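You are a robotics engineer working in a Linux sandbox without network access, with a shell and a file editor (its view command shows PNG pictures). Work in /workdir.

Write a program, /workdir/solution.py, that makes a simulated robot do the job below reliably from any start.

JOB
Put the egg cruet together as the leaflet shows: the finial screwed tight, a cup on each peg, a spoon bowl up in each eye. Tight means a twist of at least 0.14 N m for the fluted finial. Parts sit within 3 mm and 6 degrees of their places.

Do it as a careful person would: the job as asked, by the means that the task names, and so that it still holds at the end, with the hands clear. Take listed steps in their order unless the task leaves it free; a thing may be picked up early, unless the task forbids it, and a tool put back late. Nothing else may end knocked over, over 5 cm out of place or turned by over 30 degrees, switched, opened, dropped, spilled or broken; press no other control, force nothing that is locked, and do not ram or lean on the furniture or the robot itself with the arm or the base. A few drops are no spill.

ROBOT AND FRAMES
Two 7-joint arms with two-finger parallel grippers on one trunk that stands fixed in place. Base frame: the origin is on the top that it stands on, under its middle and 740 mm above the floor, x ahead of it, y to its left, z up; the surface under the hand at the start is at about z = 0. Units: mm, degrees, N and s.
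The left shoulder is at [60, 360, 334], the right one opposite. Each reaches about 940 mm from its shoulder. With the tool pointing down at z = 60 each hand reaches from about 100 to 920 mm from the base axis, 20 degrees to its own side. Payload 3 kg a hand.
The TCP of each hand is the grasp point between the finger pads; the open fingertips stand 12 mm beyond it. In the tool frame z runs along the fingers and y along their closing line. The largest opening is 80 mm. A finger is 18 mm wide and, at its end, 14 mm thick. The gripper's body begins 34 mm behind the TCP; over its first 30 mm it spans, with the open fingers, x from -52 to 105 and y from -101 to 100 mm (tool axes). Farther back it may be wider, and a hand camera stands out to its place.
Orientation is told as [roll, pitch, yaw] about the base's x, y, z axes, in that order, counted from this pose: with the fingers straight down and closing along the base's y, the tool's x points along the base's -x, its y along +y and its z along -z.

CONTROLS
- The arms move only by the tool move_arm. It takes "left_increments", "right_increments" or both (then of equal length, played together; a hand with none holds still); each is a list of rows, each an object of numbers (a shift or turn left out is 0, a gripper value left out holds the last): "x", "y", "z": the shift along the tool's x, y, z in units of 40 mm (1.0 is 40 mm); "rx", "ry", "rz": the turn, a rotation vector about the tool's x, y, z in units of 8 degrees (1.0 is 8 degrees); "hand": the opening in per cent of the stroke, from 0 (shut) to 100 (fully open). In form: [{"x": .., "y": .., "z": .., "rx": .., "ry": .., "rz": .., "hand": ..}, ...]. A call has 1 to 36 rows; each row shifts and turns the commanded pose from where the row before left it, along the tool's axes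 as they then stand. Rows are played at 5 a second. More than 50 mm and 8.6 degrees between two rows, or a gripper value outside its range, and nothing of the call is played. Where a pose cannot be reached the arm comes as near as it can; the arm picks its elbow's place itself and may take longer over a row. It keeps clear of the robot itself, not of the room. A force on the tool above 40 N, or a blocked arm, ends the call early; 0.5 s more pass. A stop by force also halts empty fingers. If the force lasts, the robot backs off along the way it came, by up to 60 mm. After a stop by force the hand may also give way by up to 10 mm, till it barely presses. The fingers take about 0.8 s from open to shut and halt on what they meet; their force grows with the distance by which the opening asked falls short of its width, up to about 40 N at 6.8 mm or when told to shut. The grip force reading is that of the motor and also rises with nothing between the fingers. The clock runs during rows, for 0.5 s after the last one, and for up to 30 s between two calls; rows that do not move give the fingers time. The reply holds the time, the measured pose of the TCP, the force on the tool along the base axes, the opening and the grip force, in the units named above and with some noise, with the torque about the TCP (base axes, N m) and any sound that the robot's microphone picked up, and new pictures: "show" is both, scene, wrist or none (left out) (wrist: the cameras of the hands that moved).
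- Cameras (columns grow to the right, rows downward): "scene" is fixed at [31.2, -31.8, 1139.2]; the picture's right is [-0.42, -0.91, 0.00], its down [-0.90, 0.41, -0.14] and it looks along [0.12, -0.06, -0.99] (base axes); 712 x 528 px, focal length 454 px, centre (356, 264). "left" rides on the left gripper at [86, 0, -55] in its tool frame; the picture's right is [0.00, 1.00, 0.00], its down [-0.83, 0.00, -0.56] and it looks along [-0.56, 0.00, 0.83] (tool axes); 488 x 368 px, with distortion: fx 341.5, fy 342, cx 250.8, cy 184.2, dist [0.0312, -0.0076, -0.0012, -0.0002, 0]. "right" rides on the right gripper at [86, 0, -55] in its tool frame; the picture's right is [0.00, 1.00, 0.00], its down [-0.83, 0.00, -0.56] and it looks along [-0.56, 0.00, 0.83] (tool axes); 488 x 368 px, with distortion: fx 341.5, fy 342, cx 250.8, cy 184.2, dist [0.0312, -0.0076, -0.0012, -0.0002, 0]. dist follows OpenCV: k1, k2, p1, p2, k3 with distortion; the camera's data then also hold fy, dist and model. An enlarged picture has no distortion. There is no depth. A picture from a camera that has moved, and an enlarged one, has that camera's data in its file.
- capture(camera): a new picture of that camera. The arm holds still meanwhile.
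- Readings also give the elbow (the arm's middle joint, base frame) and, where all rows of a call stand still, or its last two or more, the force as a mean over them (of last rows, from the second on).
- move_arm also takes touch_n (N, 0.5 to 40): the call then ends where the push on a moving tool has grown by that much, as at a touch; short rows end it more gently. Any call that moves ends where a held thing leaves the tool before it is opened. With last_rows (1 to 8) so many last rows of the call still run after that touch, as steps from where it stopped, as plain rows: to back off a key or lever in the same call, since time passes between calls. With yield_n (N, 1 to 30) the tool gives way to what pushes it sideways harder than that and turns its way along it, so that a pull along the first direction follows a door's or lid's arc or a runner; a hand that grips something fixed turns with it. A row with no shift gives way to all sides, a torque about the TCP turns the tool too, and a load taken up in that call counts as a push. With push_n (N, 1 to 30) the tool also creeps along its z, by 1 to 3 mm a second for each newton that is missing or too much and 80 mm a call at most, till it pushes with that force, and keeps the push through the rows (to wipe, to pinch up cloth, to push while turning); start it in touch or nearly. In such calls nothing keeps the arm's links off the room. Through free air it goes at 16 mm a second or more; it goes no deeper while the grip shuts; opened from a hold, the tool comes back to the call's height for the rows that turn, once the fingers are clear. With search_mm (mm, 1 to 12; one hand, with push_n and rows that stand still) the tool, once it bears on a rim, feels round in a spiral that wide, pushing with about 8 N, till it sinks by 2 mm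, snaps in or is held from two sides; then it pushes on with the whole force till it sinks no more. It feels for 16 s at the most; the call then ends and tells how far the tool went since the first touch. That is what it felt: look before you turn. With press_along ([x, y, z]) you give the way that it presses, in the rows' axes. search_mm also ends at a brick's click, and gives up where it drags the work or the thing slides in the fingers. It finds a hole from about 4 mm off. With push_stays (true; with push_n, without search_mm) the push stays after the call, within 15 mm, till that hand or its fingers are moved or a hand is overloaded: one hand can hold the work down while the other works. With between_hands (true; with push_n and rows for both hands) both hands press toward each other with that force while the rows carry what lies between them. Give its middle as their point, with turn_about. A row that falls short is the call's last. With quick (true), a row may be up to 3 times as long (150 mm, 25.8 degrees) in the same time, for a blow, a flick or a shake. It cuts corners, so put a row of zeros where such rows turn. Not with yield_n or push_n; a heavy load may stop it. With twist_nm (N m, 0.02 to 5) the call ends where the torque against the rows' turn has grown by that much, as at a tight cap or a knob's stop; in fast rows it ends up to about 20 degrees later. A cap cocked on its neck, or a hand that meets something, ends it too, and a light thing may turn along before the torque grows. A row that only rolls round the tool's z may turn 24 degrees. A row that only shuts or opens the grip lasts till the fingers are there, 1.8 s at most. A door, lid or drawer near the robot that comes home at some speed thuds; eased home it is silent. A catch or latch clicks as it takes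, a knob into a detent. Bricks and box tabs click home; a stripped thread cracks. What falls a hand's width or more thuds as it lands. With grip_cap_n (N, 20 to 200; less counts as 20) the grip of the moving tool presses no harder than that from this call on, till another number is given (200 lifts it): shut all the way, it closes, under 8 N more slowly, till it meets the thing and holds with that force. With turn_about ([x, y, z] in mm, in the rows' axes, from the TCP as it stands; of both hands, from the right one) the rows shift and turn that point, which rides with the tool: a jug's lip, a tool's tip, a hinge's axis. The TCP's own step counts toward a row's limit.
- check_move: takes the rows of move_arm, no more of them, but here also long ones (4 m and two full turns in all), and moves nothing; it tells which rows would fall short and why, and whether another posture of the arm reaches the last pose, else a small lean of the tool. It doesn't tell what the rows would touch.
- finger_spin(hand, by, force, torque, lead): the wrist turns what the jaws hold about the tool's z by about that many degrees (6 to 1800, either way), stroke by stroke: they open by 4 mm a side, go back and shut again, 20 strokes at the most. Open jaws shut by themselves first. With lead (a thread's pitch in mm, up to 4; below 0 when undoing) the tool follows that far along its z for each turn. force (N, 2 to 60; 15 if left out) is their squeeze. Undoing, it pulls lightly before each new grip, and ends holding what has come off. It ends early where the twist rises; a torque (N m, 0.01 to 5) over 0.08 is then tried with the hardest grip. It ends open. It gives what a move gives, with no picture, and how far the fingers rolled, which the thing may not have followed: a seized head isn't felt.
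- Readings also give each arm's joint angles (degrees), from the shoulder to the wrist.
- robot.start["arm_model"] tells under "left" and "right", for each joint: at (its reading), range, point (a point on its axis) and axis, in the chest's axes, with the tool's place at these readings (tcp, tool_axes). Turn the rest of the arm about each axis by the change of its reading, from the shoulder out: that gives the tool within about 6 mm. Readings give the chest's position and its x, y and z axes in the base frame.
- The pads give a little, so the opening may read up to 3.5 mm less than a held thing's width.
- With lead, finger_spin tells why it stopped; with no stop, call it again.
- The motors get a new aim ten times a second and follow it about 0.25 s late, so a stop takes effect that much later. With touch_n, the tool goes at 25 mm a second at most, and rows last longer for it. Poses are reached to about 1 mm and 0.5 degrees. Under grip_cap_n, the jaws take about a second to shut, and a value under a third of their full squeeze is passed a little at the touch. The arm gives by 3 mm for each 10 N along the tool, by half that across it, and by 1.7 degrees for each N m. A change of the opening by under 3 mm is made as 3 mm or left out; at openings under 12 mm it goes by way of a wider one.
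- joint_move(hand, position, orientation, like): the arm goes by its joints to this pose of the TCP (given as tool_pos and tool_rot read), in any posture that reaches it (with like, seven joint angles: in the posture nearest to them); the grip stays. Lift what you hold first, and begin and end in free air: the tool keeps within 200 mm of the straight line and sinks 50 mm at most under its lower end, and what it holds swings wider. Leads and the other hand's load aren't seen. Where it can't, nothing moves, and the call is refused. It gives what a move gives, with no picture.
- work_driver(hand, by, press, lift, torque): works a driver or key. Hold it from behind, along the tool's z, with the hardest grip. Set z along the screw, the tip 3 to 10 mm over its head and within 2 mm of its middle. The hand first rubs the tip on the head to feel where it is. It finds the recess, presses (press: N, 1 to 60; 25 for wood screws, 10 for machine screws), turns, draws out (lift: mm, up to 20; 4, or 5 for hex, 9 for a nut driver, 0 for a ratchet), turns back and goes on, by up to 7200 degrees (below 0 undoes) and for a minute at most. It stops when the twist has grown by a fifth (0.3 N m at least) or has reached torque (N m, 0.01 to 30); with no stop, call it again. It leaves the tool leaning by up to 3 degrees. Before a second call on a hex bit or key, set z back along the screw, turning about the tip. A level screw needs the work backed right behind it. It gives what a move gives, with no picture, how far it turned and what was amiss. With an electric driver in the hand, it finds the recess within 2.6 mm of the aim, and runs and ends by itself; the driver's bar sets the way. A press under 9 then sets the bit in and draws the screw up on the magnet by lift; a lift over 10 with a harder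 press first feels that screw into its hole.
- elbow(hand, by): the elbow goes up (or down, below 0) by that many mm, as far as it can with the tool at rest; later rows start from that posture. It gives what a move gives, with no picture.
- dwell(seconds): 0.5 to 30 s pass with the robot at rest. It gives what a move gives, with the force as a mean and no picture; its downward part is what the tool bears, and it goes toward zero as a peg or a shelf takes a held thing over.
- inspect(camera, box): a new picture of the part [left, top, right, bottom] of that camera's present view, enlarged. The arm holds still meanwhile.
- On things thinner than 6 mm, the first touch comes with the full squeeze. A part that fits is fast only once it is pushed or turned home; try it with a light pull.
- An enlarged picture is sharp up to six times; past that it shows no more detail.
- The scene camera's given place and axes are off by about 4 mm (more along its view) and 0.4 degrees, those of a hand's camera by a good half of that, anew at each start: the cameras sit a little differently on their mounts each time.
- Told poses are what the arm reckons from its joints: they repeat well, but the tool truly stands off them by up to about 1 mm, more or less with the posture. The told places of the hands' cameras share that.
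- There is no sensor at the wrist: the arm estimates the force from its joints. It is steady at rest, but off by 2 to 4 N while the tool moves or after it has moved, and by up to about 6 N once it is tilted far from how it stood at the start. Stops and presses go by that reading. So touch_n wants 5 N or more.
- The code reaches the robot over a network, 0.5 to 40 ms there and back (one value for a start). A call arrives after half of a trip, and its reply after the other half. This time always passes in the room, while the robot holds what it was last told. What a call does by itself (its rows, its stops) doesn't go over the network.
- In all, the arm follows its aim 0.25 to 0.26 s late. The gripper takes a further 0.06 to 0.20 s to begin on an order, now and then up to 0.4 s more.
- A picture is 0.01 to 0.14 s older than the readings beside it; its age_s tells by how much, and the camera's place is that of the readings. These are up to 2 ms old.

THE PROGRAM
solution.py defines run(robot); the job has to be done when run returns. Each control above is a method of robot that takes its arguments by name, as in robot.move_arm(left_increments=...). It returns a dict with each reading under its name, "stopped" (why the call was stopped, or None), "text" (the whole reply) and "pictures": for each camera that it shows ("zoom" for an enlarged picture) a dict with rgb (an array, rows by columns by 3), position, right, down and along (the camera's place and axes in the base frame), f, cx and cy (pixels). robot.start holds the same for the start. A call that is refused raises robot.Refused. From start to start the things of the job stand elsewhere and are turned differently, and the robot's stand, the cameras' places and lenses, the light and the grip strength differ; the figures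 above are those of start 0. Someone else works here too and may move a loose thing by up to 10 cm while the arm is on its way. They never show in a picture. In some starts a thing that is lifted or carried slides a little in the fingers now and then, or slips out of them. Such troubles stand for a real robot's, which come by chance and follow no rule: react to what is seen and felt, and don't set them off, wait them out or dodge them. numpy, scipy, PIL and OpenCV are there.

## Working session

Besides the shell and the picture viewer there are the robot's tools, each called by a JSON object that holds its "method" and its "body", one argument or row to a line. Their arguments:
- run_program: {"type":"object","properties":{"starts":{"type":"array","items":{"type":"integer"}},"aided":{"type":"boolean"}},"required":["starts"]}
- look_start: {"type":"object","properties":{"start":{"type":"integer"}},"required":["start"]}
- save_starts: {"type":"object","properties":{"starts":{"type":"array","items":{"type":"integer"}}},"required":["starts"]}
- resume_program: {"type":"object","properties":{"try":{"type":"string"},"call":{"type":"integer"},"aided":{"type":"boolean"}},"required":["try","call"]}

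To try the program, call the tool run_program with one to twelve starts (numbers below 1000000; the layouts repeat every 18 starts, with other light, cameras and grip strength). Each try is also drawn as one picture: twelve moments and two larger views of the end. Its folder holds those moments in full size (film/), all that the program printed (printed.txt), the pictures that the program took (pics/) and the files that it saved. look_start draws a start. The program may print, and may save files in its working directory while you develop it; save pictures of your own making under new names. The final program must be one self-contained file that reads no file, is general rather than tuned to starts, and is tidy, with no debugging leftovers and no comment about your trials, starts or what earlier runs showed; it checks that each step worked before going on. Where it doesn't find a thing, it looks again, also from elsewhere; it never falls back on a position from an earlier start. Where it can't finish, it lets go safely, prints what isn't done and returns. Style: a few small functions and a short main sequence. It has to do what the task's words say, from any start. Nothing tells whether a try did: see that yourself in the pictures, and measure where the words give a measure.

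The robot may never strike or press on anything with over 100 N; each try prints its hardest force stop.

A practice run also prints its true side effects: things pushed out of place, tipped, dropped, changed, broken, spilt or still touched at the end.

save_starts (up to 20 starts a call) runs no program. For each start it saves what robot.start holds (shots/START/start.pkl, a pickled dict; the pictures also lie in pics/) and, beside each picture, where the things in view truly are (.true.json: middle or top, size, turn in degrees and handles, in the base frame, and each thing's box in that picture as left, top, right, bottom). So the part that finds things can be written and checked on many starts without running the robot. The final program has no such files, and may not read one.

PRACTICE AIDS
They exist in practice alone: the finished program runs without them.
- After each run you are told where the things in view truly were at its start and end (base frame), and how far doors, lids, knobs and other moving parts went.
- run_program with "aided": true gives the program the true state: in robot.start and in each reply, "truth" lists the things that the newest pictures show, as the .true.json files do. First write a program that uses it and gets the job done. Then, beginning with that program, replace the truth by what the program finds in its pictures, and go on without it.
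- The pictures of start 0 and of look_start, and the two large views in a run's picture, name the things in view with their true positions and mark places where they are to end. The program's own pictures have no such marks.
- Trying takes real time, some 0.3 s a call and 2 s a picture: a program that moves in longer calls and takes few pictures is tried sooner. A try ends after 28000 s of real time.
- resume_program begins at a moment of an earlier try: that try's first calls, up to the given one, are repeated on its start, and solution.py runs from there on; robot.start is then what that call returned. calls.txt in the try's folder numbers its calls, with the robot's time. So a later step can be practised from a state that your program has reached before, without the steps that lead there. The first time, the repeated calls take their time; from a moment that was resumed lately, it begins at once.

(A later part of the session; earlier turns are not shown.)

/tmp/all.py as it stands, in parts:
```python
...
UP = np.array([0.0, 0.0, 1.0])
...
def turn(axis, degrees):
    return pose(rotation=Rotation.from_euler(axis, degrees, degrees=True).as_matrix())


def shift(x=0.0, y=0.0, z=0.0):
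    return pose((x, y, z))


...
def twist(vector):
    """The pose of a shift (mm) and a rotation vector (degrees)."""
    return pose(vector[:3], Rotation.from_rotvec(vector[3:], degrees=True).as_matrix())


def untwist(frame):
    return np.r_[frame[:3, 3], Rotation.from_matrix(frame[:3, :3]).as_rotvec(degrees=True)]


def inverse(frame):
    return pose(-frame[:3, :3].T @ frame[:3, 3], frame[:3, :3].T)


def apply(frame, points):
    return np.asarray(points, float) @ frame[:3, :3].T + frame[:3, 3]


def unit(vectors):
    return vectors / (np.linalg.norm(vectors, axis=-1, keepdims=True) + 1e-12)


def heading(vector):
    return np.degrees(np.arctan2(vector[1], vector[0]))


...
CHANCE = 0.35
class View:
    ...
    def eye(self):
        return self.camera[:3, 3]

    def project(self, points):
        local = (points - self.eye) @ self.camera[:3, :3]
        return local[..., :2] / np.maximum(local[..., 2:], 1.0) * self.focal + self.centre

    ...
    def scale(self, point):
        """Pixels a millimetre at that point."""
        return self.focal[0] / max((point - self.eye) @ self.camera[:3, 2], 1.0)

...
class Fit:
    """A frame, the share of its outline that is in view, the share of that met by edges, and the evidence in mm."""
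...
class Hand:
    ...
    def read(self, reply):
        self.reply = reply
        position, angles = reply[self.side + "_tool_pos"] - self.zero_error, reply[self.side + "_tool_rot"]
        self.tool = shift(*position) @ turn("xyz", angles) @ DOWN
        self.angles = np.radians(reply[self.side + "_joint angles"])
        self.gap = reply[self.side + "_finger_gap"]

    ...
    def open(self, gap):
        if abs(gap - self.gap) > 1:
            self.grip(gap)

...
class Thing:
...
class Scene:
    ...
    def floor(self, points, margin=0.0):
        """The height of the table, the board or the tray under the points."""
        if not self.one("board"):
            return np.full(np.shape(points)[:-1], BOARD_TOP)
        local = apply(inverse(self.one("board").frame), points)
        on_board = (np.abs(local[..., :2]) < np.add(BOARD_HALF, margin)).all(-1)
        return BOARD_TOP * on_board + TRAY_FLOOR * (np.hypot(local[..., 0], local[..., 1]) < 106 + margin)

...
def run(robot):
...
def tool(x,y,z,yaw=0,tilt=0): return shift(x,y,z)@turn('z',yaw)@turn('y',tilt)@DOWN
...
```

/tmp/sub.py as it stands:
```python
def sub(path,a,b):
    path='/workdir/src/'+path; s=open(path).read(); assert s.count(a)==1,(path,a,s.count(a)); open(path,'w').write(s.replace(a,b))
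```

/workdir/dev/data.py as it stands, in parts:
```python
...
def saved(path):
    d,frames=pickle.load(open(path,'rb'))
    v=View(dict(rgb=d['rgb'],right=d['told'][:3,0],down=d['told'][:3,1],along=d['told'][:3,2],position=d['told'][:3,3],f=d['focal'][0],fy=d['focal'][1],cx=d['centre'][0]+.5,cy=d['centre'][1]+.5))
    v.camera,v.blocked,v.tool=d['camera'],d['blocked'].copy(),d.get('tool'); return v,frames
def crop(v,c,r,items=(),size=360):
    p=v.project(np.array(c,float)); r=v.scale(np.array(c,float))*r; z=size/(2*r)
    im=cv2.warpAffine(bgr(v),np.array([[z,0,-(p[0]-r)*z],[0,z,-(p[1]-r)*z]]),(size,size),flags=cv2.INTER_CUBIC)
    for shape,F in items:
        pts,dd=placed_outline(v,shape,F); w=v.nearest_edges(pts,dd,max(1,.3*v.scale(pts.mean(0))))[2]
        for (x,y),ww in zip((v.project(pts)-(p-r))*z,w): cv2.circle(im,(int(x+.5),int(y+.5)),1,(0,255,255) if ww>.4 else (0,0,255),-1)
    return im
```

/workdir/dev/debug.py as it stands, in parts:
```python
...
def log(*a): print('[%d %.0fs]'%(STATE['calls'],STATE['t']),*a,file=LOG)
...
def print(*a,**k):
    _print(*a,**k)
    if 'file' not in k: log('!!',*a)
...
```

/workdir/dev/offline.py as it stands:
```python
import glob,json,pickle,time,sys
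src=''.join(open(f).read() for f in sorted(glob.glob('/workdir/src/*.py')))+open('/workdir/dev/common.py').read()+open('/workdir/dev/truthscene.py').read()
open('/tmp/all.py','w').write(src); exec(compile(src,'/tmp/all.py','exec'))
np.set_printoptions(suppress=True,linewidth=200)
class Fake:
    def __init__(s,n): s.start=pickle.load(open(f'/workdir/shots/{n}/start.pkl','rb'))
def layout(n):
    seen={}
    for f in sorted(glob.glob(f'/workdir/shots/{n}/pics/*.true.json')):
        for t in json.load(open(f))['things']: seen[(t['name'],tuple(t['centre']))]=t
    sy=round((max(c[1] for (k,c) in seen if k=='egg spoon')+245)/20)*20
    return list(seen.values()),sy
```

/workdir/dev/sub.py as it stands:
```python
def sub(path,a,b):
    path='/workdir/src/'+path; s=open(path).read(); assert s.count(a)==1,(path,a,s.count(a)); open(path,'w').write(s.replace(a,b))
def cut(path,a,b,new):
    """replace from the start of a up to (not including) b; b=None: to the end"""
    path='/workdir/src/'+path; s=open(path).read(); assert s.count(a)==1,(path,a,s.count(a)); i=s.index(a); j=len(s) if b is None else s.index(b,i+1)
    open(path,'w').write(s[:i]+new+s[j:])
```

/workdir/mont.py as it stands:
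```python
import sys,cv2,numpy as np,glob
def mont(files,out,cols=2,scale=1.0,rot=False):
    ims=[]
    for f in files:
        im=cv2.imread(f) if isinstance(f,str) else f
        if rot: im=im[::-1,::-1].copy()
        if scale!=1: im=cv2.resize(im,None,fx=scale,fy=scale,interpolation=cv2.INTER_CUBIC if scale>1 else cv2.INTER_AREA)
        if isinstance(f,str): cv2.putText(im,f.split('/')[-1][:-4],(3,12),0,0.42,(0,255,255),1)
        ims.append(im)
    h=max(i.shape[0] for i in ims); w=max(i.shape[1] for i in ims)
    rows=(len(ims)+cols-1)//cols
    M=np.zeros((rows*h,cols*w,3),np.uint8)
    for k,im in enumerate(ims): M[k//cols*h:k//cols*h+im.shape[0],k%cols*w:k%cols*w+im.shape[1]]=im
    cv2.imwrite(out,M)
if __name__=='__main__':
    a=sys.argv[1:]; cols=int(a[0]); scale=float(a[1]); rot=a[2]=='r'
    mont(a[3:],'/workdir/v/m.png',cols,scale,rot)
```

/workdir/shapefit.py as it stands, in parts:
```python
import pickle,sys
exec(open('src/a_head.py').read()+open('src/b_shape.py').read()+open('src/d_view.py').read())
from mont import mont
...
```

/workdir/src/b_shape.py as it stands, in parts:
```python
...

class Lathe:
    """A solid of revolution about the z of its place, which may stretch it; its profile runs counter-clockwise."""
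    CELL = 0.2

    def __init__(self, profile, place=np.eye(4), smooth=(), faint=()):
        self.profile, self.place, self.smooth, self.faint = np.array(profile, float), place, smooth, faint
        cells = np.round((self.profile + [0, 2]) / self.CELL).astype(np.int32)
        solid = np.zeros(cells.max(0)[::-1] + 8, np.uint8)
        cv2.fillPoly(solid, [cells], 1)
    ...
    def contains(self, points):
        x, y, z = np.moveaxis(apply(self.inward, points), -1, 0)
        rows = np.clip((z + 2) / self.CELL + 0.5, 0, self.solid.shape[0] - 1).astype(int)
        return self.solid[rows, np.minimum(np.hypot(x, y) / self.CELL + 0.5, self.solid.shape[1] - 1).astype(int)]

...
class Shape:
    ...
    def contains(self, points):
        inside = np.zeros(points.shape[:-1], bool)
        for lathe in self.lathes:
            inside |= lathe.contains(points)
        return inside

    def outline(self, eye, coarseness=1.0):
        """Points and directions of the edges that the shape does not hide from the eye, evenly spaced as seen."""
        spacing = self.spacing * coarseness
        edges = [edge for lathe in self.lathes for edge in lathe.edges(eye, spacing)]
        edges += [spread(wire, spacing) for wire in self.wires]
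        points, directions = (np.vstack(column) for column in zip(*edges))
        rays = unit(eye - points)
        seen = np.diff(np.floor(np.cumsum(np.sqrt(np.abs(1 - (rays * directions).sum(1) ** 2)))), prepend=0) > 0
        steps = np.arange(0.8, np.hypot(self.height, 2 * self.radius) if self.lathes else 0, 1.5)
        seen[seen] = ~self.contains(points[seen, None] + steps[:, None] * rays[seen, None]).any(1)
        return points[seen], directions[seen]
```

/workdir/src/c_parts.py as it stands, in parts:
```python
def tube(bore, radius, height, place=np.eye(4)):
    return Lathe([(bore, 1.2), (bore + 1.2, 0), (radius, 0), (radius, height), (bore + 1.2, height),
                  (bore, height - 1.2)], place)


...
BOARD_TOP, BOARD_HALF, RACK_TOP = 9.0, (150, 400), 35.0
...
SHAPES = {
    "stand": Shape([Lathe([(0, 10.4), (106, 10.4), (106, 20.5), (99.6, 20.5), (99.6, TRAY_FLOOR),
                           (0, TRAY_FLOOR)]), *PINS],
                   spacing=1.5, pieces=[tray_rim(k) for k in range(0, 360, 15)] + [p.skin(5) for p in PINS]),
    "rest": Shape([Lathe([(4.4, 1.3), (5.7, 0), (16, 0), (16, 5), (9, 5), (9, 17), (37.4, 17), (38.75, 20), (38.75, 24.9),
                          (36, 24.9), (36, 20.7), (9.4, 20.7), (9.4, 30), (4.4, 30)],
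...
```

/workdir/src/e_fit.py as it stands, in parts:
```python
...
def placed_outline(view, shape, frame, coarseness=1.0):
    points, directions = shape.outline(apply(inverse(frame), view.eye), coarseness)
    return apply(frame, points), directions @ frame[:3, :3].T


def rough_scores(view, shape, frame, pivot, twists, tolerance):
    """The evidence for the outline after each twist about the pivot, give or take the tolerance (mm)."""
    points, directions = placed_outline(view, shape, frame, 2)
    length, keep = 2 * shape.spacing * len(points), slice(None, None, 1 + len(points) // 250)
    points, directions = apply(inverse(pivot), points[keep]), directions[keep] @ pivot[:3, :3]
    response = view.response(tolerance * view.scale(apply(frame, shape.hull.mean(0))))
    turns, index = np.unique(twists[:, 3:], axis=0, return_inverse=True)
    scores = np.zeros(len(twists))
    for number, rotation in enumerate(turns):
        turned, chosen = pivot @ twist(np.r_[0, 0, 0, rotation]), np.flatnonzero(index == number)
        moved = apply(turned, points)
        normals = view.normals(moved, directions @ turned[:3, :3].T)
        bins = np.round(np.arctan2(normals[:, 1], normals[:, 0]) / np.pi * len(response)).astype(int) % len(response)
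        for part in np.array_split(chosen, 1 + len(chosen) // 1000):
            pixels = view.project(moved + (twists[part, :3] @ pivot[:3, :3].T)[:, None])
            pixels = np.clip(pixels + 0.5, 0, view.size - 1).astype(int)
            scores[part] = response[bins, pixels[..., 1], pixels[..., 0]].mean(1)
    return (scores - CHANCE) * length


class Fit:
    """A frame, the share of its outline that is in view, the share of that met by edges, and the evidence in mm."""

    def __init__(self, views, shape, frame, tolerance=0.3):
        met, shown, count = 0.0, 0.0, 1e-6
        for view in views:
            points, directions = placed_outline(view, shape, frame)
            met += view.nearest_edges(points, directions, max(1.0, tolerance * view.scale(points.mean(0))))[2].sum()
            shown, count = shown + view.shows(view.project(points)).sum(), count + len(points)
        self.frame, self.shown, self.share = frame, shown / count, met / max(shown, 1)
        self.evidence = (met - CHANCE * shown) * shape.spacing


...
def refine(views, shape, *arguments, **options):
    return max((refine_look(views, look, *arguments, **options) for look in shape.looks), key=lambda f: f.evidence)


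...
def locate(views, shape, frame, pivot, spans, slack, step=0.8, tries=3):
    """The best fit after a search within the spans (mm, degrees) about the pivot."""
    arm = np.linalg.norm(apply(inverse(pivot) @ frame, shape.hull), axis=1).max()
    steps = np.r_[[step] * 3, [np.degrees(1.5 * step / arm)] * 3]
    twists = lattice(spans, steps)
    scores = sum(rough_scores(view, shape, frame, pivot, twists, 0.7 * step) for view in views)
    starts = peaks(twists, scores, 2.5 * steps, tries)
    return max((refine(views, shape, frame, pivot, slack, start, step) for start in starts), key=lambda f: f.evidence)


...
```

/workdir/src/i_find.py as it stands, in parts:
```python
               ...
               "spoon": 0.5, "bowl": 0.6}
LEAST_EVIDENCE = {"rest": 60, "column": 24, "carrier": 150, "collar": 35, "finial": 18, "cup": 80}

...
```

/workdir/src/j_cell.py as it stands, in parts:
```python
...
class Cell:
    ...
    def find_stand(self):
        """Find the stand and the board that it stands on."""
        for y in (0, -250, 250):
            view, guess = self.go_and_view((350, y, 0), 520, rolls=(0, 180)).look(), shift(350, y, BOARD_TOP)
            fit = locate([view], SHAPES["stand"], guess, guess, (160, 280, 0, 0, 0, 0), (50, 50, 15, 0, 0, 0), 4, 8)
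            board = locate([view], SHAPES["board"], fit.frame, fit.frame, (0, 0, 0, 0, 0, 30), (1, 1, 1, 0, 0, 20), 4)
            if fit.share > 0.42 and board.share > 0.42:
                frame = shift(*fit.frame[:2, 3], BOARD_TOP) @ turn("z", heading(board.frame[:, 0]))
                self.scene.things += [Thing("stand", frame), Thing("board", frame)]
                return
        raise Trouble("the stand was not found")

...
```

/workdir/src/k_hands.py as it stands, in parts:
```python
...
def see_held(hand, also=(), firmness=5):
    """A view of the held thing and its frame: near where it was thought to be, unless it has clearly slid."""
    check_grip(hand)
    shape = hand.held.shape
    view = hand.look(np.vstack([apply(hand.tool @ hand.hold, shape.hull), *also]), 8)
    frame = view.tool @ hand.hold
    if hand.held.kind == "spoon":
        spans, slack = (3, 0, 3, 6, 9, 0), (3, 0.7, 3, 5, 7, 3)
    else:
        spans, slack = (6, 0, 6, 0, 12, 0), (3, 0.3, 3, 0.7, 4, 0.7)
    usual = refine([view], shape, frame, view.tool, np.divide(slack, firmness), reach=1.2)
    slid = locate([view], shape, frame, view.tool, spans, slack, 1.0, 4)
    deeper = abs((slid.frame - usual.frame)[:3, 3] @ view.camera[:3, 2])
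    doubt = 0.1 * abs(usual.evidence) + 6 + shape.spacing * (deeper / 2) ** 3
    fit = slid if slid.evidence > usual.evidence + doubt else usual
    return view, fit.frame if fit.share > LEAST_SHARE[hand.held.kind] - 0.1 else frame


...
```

```bash
cd /workdir && cat > /tmp/e2.py <<'E'
exec(open('/workdir/dev/sub.py').read())
cut('e_fit.py','def rough_scores','class Fit','''def rough_scores(view, shape, frame, pivot, twists, tolerance):
    """The evidence for the outline after each twist about the pivot, give or take the tolerance (mm)."""
    response = view.response(tolerance * view.scale(apply(frame, shape.hull.mean(0))))
    turns, index = np.unique(twists[:, 3:], axis=0, return_inverse=True)
    scores = np.zeros(len(twists))
    for number, rotation in enumerate(turns):
        outline = placed_outline(view, shape, pivot @ twist(np.r_[0, 0, 0, rotation]) @ inverse(pivot) @ frame, 2)
        length, chosen = 2 * shape.spacing * len(outline[0]), np.flatnonzero(index == number)
        points, directions = (column[::1 + len(column) // 250] for column in outline)
        normals = view.normals(points, directions)
        bins = np.round(np.arctan2(normals[:, 1], normals[:, 0]) / np.pi * len(response)).astype(int) % len(response)
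        for part in np.array_split(chosen, 1 + len(chosen) // 1000):
            pixels = view.project(points + (twists[part, :3] @ pivot[:3, :3].T)[:, None])
            pixels = np.clip(pixels + 0.5, 0, view.size - 1).astype(int)
            scores[part] = (response[bins, pixels[..., 1], pixels[..., 0]].mean(1) - CHANCE) * length
    return scores


''')
E
python3 /tmp/e2.py; cat > /tmp/t55.py <<'E'
exec(open('/workdir/dev/data.py').read())
def old_fit(view,frame):
    shape=SHAPES['spoon']; spans, slack = (3, 0, 3, 6, 9, 0), (3, 0.7, 3, 5, 7, 3)
    return locate([view], shape, frame, view.tool, spans, slack, 1.0, 4)
def new_fit(view,frame):
    bowl=locate([view],SHAPES['bowl'],frame,view.tool,(3,0,3,9,9,9),(2,.7,2,8,8,8),1.0,3)
    pivot=bowl.frame@shift(z=97)
    return bowl,locate([view],SHAPES['spoon'],bowl.frame,pivot,(0,0,0,9,9,0),(.7,.7,.7,8,8,3),1.0,4)
if __name__=='__main__':
  ims=[]
  for n in (687,691,693):
    v,(prior,fit)=saved(f'/workdir/runs/037_start91/o{n}_see_held_spoon.pkl')
    t=time.time(); o=old_fit(v,prior); t1=time.time(); b,g=new_fit(v,prior)
    print(n,'%.1f %.1f s'%(t1-t,time.time()-t1))
    for name,f in (('old',o),('bowl',b),('new',g)): print('  ',name,untwist(inverse(prior@shift(z=97))@f.frame@shift(z=97)).round(1),'%.2f %.1f'%(f.share,f.evidence),f.frame[:3,3].round(1))
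    c=apply(prior,95*UP)
    ims+=[crop(v,c,13,[(SHAPES['spoon'],f.frame)],500) for f in (o,b,g)]
  mont(ims,'/workdir/v/m.png',3)
E
rm v/m.png; python3 /tmp/t55.py
```

```text
687 0.7 1.5 s
   old [ 1.  -0.1  2.7 -0.5  0.3 -6.9] 0.76 23.9 [ 371.2 -145.8  130.2]
   bowl [ 1.1  0.   0.6 -1.4  0.8 -7.3] 0.81 21.6 [ 372.8 -145.8  128.2]
   new [ 1.1 -0.   0.7 -0.6  0.4 -7.4] 0.74 23.5 [ 371.3 -145.9  128.2]
691 0.8 1.5 s
   old [-0.9 -0.4  2.1 -3.   5.2 -0.9] 0.79 26.7 [ 379.7 -151.7  120.2]
   bowl [ 0.  -0.6 -2.1 -2.4  0.  -0.9] 0.79 23.5 [ 374.2 -143.8  115.5]
   new [-0.1 -0.5 -2.3 -3.  -0.1 -0.2] 0.77 22.2 [ 375.  -143.2  115.4]
693 0.8 1.5 s
   old [-1.1 -0.7  1.6 -2.8  5.1 -0.6] 0.83 29.8 [ 379.7 -151.5  100. ]
   bowl [ 0.  -0.5 -2.2 -2.2 -0.  -0.8] 0.80 24.0 [ 373.8 -143.7   95.8]
   new [-0.  -0.6 -2.4 -2.8 -0.  -1. ] 0.83 24.7 [ 374.8 -143.1   95.6]
```

View /workdir/v/m.png

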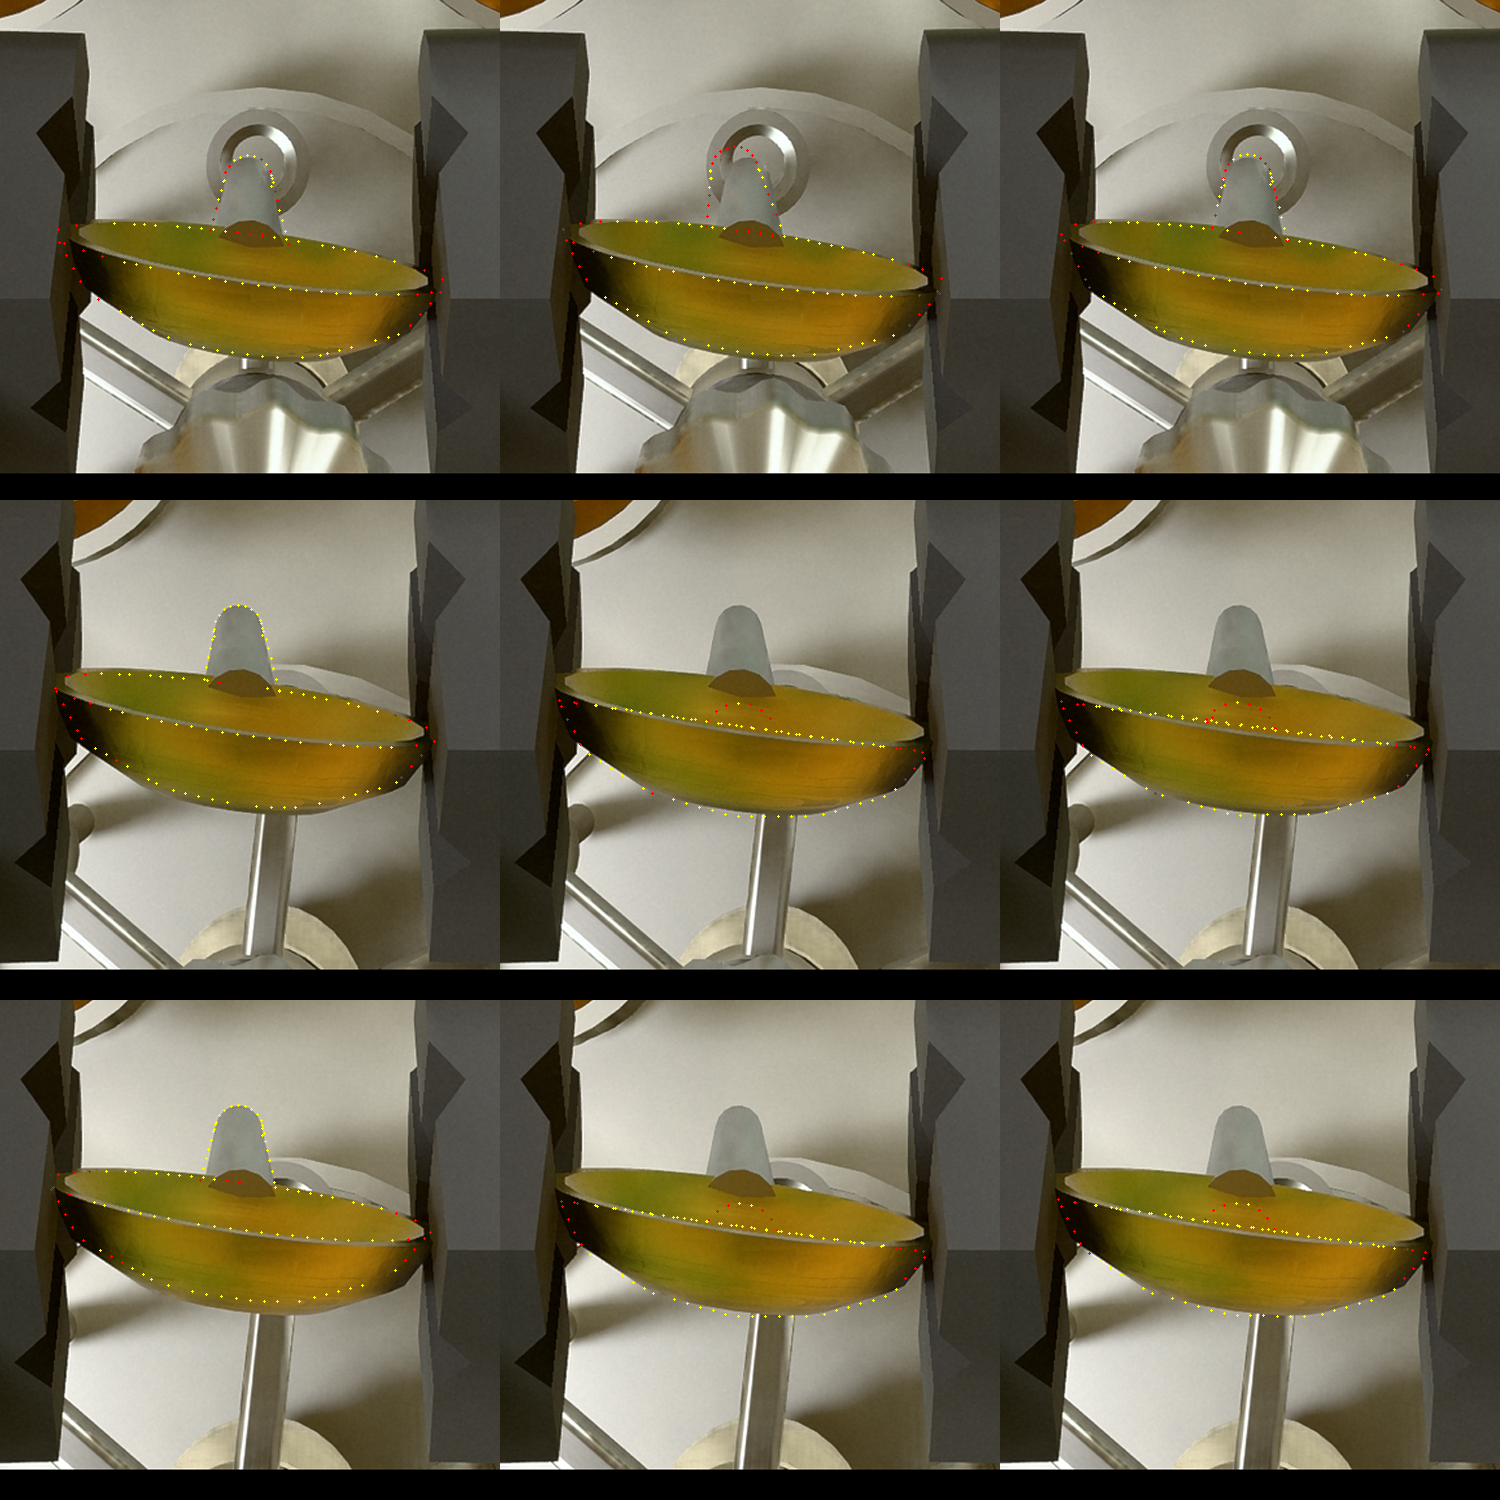

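```bash
cd /workdir && cp -r src /tmp/src_before_dedupe && cat > /tmp/e3.py <<'E'
exec(open('/workdir/dev/sub.py').read())
cut('b_shape.py','        rays = unit(eye - points)','def tube','''        rays = unit(eye - points)
        seen = np.diff(np.floor(np.cumsum(np.sqrt(np.abs(1 - (rays * directions).sum(1) ** 2)))), prepend=0) > 0
        steps = np.arange(0.8, np.hypot(self.height, 2 * self.radius) if self.lathes else 0, 1.5)
        seen[seen] = ~self.contains(points[seen, None] + steps[:, None] * rays[seen, None]).any(1)
        seen[seen] = ~doubled(rays[seen], 0.55 * spacing / np.linalg.norm(eye - points[seen], axis=1))
        return points[seen], directions[seen]


''')
sub('b_shape.py','class Lathe:','''def doubled(rays, angles):
    """Which rays lie within their angle (radians) of one that comes before them, other than their neighbours."""
    first, second = cKDTree(rays).query_pairs(angles.max(initial=0), output_type="ndarray").T
    close = (np.linalg.norm(rays[first] - rays[second], axis=1) < angles[second]) & (second - first > 1)
    return np.isin(np.arange(len(rays)), second[close])


class Lathe:''')
sub('e_fit.py','''    arm = np.linalg.norm(apply(inverse(pivot) @ frame, shape.hull), axis=1).max()
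    steps = np.r_[[step] * 3, [np.degrees(1.5 * step / arm)] * 3]
''','''    arms = np.linalg.norm(np.cross(apply(inverse(pivot) @ frame, shape.hull)[:, None], np.eye(3)), axis=2).max(0)
    steps = np.r_[[step] * 3, np.degrees(1.5 * step / arms)]
''')
cut('k_hands.py','    frame = view.tool @ hand.hold\n','    deeper =','''    frame, pivot = view.tool @ hand.hold, view.tool
    spans, slack = (6, 0, 6, 0, 12, 0), (3, 0.3, 3, 0.7, 4, 0.7)
    if hand.held.kind == "spoon":
        pivot = pivot @ turn("y", np.degrees(np.arctan2(hand.hold[0, 2], hand.hold[2, 2])))
        spans, slack = (3, 0, 2, 6, 9, 10), (3, 0.7, 2, 5, 7, 7)
    usual = refine([view], shape, frame, pivot, np.divide(slack, firmness), reach=1.2)
    slid = locate([view], shape, frame, pivot, spans, slack, 1.0, 4)
''')
E
python3 /tmp/e3.py; cat > /tmp/t56.py <<'E'
exec(open('/workdir/dev/data.py').read())
import re
from multiprocessing import Pool
def job(a):
    f,first=a
    v,(prior,fit)=saved(f); shape=SHAPES['spoon']; hold=inverse(v.tool)@prior
    pivot=v.tool@turn('y',np.degrees(np.arctan2(hold[0,2],hold[2,2]))); spans, slack = (3, 0, 2, 6, 9, 10), (3, 0.7, 2, 5, 7, 7)
    t=time.time()
    usual = refine([v], shape, prior, pivot, np.divide(slack, 5 if first else 40), reach=1.2)
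    slid = locate([v], shape, prior, pivot, spans, slack, 1.0, 4)
    return f,first,prior,fit,usual,slid,v.camera,pivot,time.time()-t
jobs=[]
for d in sorted(glob.glob('/workdir/runs/03[3-7]_*')):
    first=False
    for l in open(d+'/log.txt'):
        if ' take gap' in l: first=True
        if 'see_held spoon' in l:
            jobs.append((d+'/o%03d_see_held_spoon.pkl'%int(l.split()[0][1:]),first)); first=False
print(len(jobs))
with Pool(2) as p: R=p.map(job,jobs)
pickle.dump(R,open('/tmp/t56.pkl','wb')); print(np.mean([r[-1] for r in R]))
E
OMP_NUM_THREADS=1 OPENBLAS_NUM_THREADS=1 timeout 570 python3 /tmp/t56.py
```

```text
418Traceback (most recent call last):
  File "/tmp/e3.py", line 2, in <module>
    cut('b_shape.py','        rays = unit(eye - points)','def tube','''        rays = unit(eye - points)
    ~~~^^^^^^^^^^^^^^^^^^^^^^^^^^^^^^^^^^^^^^^^^^^^^^^^^^^^^^^^^^^^^^^^^^^^^^^^^^^^^^^^^^^^^^^^^^^^^^^^^
            seen = np.diff(np.floor(np.cumsum(np.sqrt(np.abs(1 - (rays * directions).sum(1) ** 2)))), prepend=0) > 0
            ^^^^^^^^^^^^^^^^^^^^^^^^^^^^^^^^^^^^^^^^^^^^^^^^^^^^^^^^^^^^^^^^^^^^^^^^^^^^^^^^^^^^^^^^^^^^^^^^^^^^^^^^
    ...<5 lines>...
    
    
    ''')
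    ^^^^
  File "<string>", line 5, in cut
ValueError: substring not found
```

```bash
cd /workdir && sed -i "s/'        rays = unit(eye - points)','def tube'/'        rays = unit(eye - points)',None/" /tmp/e3.py && python3 /tmp/e3.py && tail -8 src/b_shape.py && cat > /tmp/t57.py <<'E'
exec(open('/workdir/dev/data.py').read())
import cProfile
v,(prior,fit)=saved('/workdir/runs/037_start91/o691_see_held_spoon.pkl'); shape=SHAPES['spoon']; hold=inverse(v.tool)@prior
pivot=v.tool@turn('y',np.degrees(np.arctan2(hold[0,2],hold[2,2]))); spans, slack = (3, 0, 2, 6, 9, 10), (3, 0.7, 2, 5, 7, 7)
print((inverse(pivot)@prior).round(2))
cProfile.run('slid = locate([v], shape, prior, pivot, spans, slack, 1.0, 4)',sort='cumtime')
E
OMP_NUM_THREADS=1 python3 /tmp/t57.py | head -36 | cut -c1-150
```

```text
        rays = unit(eye - points)
        seen = np.diff(np.floor(np.cumsum(np.sqrt(np.abs(1 - (rays * directions).sum(1) ** 2)))), prepend=0) > 0
        steps = np.arange(0.8, np.hypot(self.height, 2 * self.radius) if self.lathes else 0, 1.5)
        seen[seen] = ~self.contains(points[seen, None] + steps[:, None] * rays[seen, None]).any(1)
        seen[seen] = ~doubled(rays[seen], 0.55 * spacing / np.linalg.norm(eye - points[seen], axis=1))
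        return points[seen], directions[seen]


[[   0.99    0.11   -0.     -0.43]
 [  -0.11    0.99   -0.03    3.37]
 [  -0.      0.03    1.   -103.81]
 [   0.      0.      0.      1.  ]]
         2150020 function calls (2149712 primitive calls) in 3.301 seconds

   Ordered by: cumulative time

   ncalls  tottime  percall  cumtime  percall filename:lineno(function)
        1    0.000    0.000    3.301    3.301 {built-in method builtins.exec}
        1    0.000    0.000    3.301    3.301 <string>:1(<module>)
        1    0.000    0.000    3.301    3.301 all.py:455(locate)
        1    0.000    0.000    3.220    3.220 {built-in method builtins.sum}
        2    0.000    0.000    3.220    1.610 all.py:460(<genexpr>)
        1    0.122    0.122    3.220    3.220 all.py:392(rough_scores)
      949    0.009    0.000    2.567    0.003 all.py:387(placed_outline)
      957    0.152    0.000    2.566    0.003 all.py:165(outline)
     1914    0.376    0.000    1.788    0.001 all.py:130(edges)
     8614    0.117    0.000    0.408    0.000 numeric.py:1556(cross)
     8613    0.054    0.000    0.371    0.000 all.py:97(ring)
     6936    0.110    0.000    0.367    0.000 all.py:87(spread)
      957    0.006    0.000    0.336    0.000 all.py:159(contains)
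     1914    0.169    0.000    0.329    0.000 all.py:121(contains)
    27847    0.082    0.000    0.290    0.000 numeric.py:1482(moveaxis)
        1    0.005    0.005    0.262    0.262 all.py:341(response)
    24423    0.075    0.000    0.229    0.000 all.py:64(unit)
     9591    0.159    0.000    0.222    0.000 _index_tricks_impl.py:344(__getitem__)
    33274    0.112    0.000    0.200    0.000 _linalg.py:2623(norm)
    21541    0.181    0.000    0.186    0.000 all.py:60(apply)
    57608    0.115    0.000    0.179    0.000 numeric.py:1420(normalize_axis_tuple)
      957    0.070    0.000    0.166    0.000 all.py:103(doubled)
       12    0.121    0.010    0.121    0.010 {dilate}
     8613    0.072    0.000    0.103    0.000 function_base.py:26(linspace)
    15786    0.042    0.000    0.089    0.000 shape_base.py:220(vstack)
    35355    0.088    0.000    0.088    0.000 {method 'reduce' of 'numpy.ufunc' objects}
       12    0.084    0.007    0.084    0.007 {GaussianBlur}
```

```bash
cd /workdir && cat > /tmp/t58.py <<'E'
exec(open('/workdir/dev/data.py').read())
import collections,re
real=doubled
D=collections.defaultdict(list)
for f in sorted(glob.glob('/workdir/runs/03[67]*/o*.pkl')):
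    m=re.match(r'o\d+_(\w+)_(\w+)\.pkl',f.split('/')[-1]); who,kind=m[1],m[2]
    if len(D[who,kind])>=25: continue
    v,(prior,fit)=saved(f); r=[]
    for doubled in (lambda r,a:np.zeros(len(r),bool),real):
        g=max((Fit([v],s,fit) for s in SHAPES[kind].looks),key=lambda g:g.evidence); r+=[g.share,g.evidence]
    if r[0]>.3: D[who,kind].append(r)
for k in sorted(D):
    r=np.array(D[k])
    if len(r): print(k,len(r),'mean',r.mean(0).round(2),'min',r.min(0).round(2))
E
OMP_NUM_THREADS=1 python3 /tmp/t58.py; (OMP_NUM_THREADS=1 OPENBLAS_NUM_THREADS=1 nohup python3 /tmp/t56.py > /tmp/t56.out 2>&1 &)
```

```text
('find_leaflet', 'leaflet') 22 mean [  0.77 249.44   0.77 249.44] min [  0.69 204.43   0.69 204.43]
('find_stand', 'board') 11 mean [  0.83 643.21   0.83 643.21] min [  0.73 493.77   0.73 493.77]
('find_stand', 'stand') 12 mean [  0.63 653.17   0.63 539.76] min [  0.45 217.38   0.41 110.2 ]
('finial_gap', 'carrier') 8 mean [  0.55 142.74   0.55 130.62] min [ 0.44 65.01  0.44 60.75]
('finial_gap', 'finial') 8 mean [ 0.6  42.59  0.61 38.41] min [ 0.55 34.52  0.56 31.89]
('see_held', 'carrier') 10 mean [  0.62 179.46   0.62 161.97] min [ 0.41 38.    0.41 36.97]
('see_held', 'collar') 10 mean [ 0.83 63.61  0.83 60.13] min [ 0.56 23.2   0.57 22.75]
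('see_held', 'column') 12 mean [ 0.78 36.22  0.78 33.06] min [ 0.57 19.07  0.56 16.37]
('see_held', 'cup') 25 mean [ 0.77 77.58  0.77 75.26] min [ 0.65 53.98  0.62 53.98]
('see_held', 'finial') 12 mean [ 0.61 26.47  0.6  23.18] min [ 0.33 -2.01  0.33 -1.55]
('see_held', 'rest') 11 mean [ 0.54 52.4   0.54 51.29] min [ 0.39 11.46  0.39  9.55]
('see_held', 'spoon') 25 mean [ 0.7  26.53  0.71 25.35] min [ 0.58 20.62  0.57 19.8 ]
('seen_in_seat', 'bowl') 25 mean [ 0.82 29.6   0.81 24.6 ] min [ 0.66 20.93  0.61 12.76]
('seen_in_seat', 'carrier') 11 mean [  0.62 258.7    0.62 232.52] min [ 0.4  49.15  0.4  44.35]
('seen_in_seat', 'collar') 10 mean [ 0.81 77.02  0.8  69.34] min [ 0.67 54.37  0.66 51.18]
('seen_in_seat', 'column') 10 mean [ 0.69 60.4   0.68 55.73] min [ 0.55 35.83  0.54 30.75]
('seen_in_seat', 'cup') 25 mean [  0.81 148.38   0.81 147.09] min [  0.62 111.81   0.63 111.81]
('seen_in_seat', 'finial') 10 mean [ 0.67 41.19  0.68 36.38] min [ 0.59 13.08  0.59 11.45]
('seen_in_seat', 'rest') 14 mean [ 0.48 48.94  0.47 44.8 ] min [  0.33  -7.65   0.32 -11.51]
('sees', 'bowl') 25 mean [ 0.77 24.28  0.76 21.09] min [ 0.65 17.31  0.63 13.36]
('sees', 'carrier') 11 mean [  0.74 378.01   0.73 337.34] min [  0.67 318.99   0.67 290.03]
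('sees', 'collar') 10 mean [ 0.85 84.15  0.85 76.62] min [ 0.81 79.15  0.81 66.54]
('sees', 'column') 12 mean [ 0.81 80.1   0.81 75.01] min [ 0.73 59.65  0.72 55.64]
('sees', 'cup') 25 mean [  0.85 167.39   0.85 163.9 ] min [  0.65 133.15   0.65 102.47]
('sees', 'finial') 12 mean [ 0.69 55.5   0.69 49.49] min [ 0.54 39.41  0.55 36.15]
('sees', 'rest') 11 mean [  0.83 176.53   0.84 172.9 ] min [  0.77 159.16   0.77 153.31]
('way_to_socket', 'eye') 25 mean [ 0.51 12.17  0.51 10.96] min [ 0.3  -3.13  0.31 -2.59]
```

```bash
cd /workdir && python3 - <<'E'
exec(open('/workdir/dev/sub.py').read())
sub('i_find.py','{"rest": 60, "column": 24, "carrier": 150, "collar": 35, "finial": 18, "cup": 80}','{"rest": 58, "column": 22, "carrier": 135, "collar": 31, "finial": 16, "cup": 78}')
E
head -8 runs/037_start87/log.txt | cut -c1-170; rm v/m.png; cd runs/037_start87; python3 ../../mont.py 3 1.1 n o007_find_stand_stand.png o007_find_stand_board.png o011_find_stand_stand.png
```

```text
[7 10s]   find_stand stand d [ 3.9 74.5 22.3 -0.   0.  -0. ] share 0.45 shown 1.00 ev 217 (353.9 74.5 31.3) ln 0.0
[7 10s]   find_stand board d [ 0.1  1.7 -2.3  0.  -0.   1.2] share 0.23 shown 0.72 ev -224 (354.0 76.2 29.1) ln 0.0
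[11 17s]   find_stand stand d [161.4 243.1   1.5   0.    0.   -0. ] share 0.11 shown 0.57 ev -321 (511.4 -6.9 10.5) ln 0.0
[11 17s]   find_stand board d [ 0.  -0.   0.  -0.   0.  29.3] share 0.02 shown 0.35 ev -299 (511.4 -6.9 10.5) ln 0.0
[16 29s]   find_stand stand d [   3.3 -170.6    3.3   -0.    -0.    -0. ] share 0.62 shown 1.00 ev 626 (353.3 79.4 12.3) ln 0.0
[16 29s]   find_stand board d [-1.3 -0.5 -5.  -0.  -0.  -0.1] share 0.90 shown 0.52 ev 703 (352.0 78.9 7.3) ln 0.0
[28 49s] calibrate [-0.9 -1.8  2.2 -0.1 -0.1 -0. ] (353.9 80.8 9.0) ln 0.0 cpu 3
[45 84s] calibrate [-2.   0.9  1.4  0.  -0.   0. ] (355.4 79.7 9.0) ln 0.0 cpu 4
```

View /workdir/v/m.png

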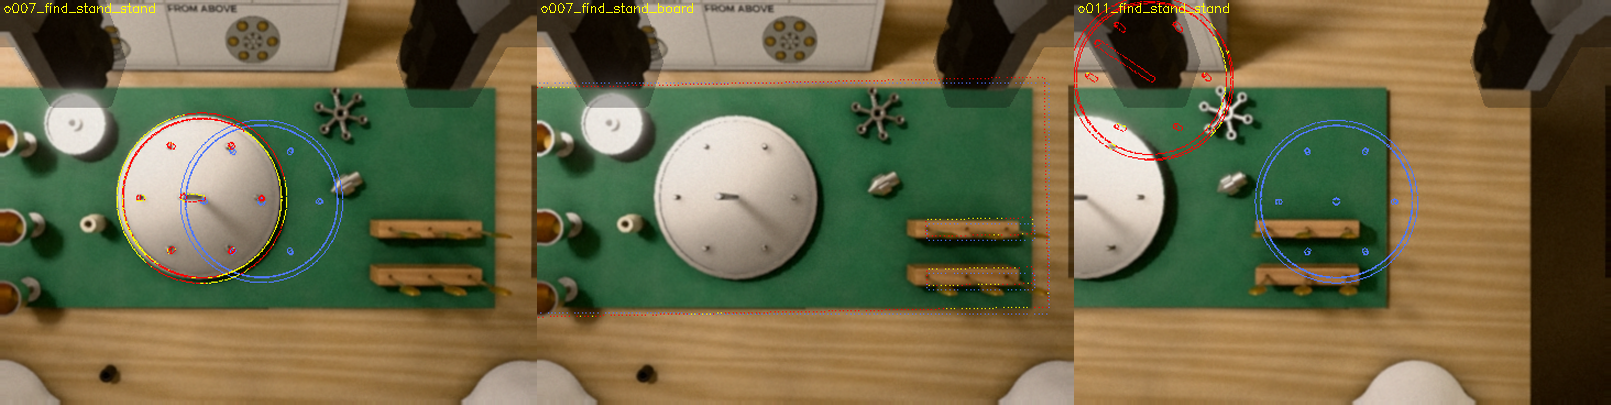

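```bash
cd /workdir && cat > /tmp/t59.py <<'E'
exec(open('/workdir/dev/data.py').read())
for f in sorted(glob.glob('/workdir/runs/03[5-7]*/o*_find_stand_stand.pkl')):
    v,(guess,old)=saved(f); out=[]
    for zs in (3,):
        fit = locate([v], SHAPES["stand"], guess, guess, (160, 280, 0, 0, 0, 0), (50, 50, zs, 0, 0, 0), 4, 8)
        at=shift(*fit.frame[:2,3],BOARD_TOP)
        board = locate([v], SHAPES["board"], at, at, (0, 0, 0, 0, 0, 30), (2, 2, 3, 0, 0, 20), 4)
        out+=[fit.frame[:3,3].round(),round(fit.share,2),round(board.share,2),round(heading(board.frame[:,0]),1)]
    print(f[14:32],old[:3,3].round(),*out,flush=True)
E
OMP_NUM_THREADS=1 python3 /tmp/t59.py
```

```text
035_start68/o009_f [ 358. -118.   16.] [ 358. -118.   16.] 0.62 0.84 0.1
035_start70/o007_f [ 354. -122.   11.] [ 354. -122.   11.] 0.58 0.86 -0.3
035_start71/o007_f [356. -21.  17.] [356. -21.  16.] 0.66 0.78 -0.0
035_start85/o007_f [356. -21.  12.] [356. -21.  11.] 0.69 0.87 0.1
036_start103/o007_ [352. -16.  14.] [352. -16.  14.] 0.68 0.83 -0.4
036_start73/o009_f [ 360. -119.   10.] [ 360. -119.   10.] 0.6 0.89 0.2
036_start74/o009_f [ 356. -119.   17.] [ 356. -119.   16.] 0.66 0.75 0.1
036_start76/o008_f [ 353. -118.   14.] [ 353. -118.   14.] 0.63 0.91 -0.0
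036_start78/o009_f [ 358. -115.   17.] [ 358. -115.   17.] 0.62 0.85 0.1
036_start88/o009_f [ 353. -123.   13.] [ 353. -123.   13.] 0.65 0.87 -0.2
037_start106/o009_ [ 359. -117.   18.] [ 359. -117.   17.] 0.68 0.89 0.1
037_start81/o009_f [ 355. -123.   15.] [ 355. -123.   15.] 0.56 0.83 -0.2
037_start83/o008_f [360. -22.  17.] [361. -22.  16.] 0.72 0.82 -0.2
037_start87/o007_f [354.  75.  31.] [355.  81.  16.] 0.47 0.77 -0.1
037_start87/o011_f [511.  -7.  10.] [ 398. -215.   15.] 0.16 0.11 8.0
037_start87/o016_f [353.  79.  12.] [353.  79.  12.] 0.62 0.93 -0.1
037_start91/o008_f [ 355. -121.   11.] [ 355. -121.   11.] 0.68 0.92 0.0
```

```bash
cd /workdir && python3 - <<'E'
exec(open('/workdir/dev/sub.py').read())
cut('j_cell.py','            fit = locate([view], SHAPES["stand"], guess','                self.scene.things += [Thing("stand"','''            fit = locate([view], SHAPES["stand"], guess, guess, (160, 280, 0, 0, 0, 0), (50, 50, 3, 0, 0, 0), 4, 8)
            place = shift(*fit.frame[:2, 3], BOARD_TOP)
            board = locate([view], SHAPES["board"], place, place, (0, 0, 0, 0, 0, 30), (2, 2, 3, 0, 0, 20), 4)
            if fit.share > 0.35 and board.share > 0.5:
                frame = place @ turn("z", heading(board.frame[:, 0]))
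''')
E
sleep 540; cat /tmp/t56.out
```

```text
418
2.6663570232938922
```

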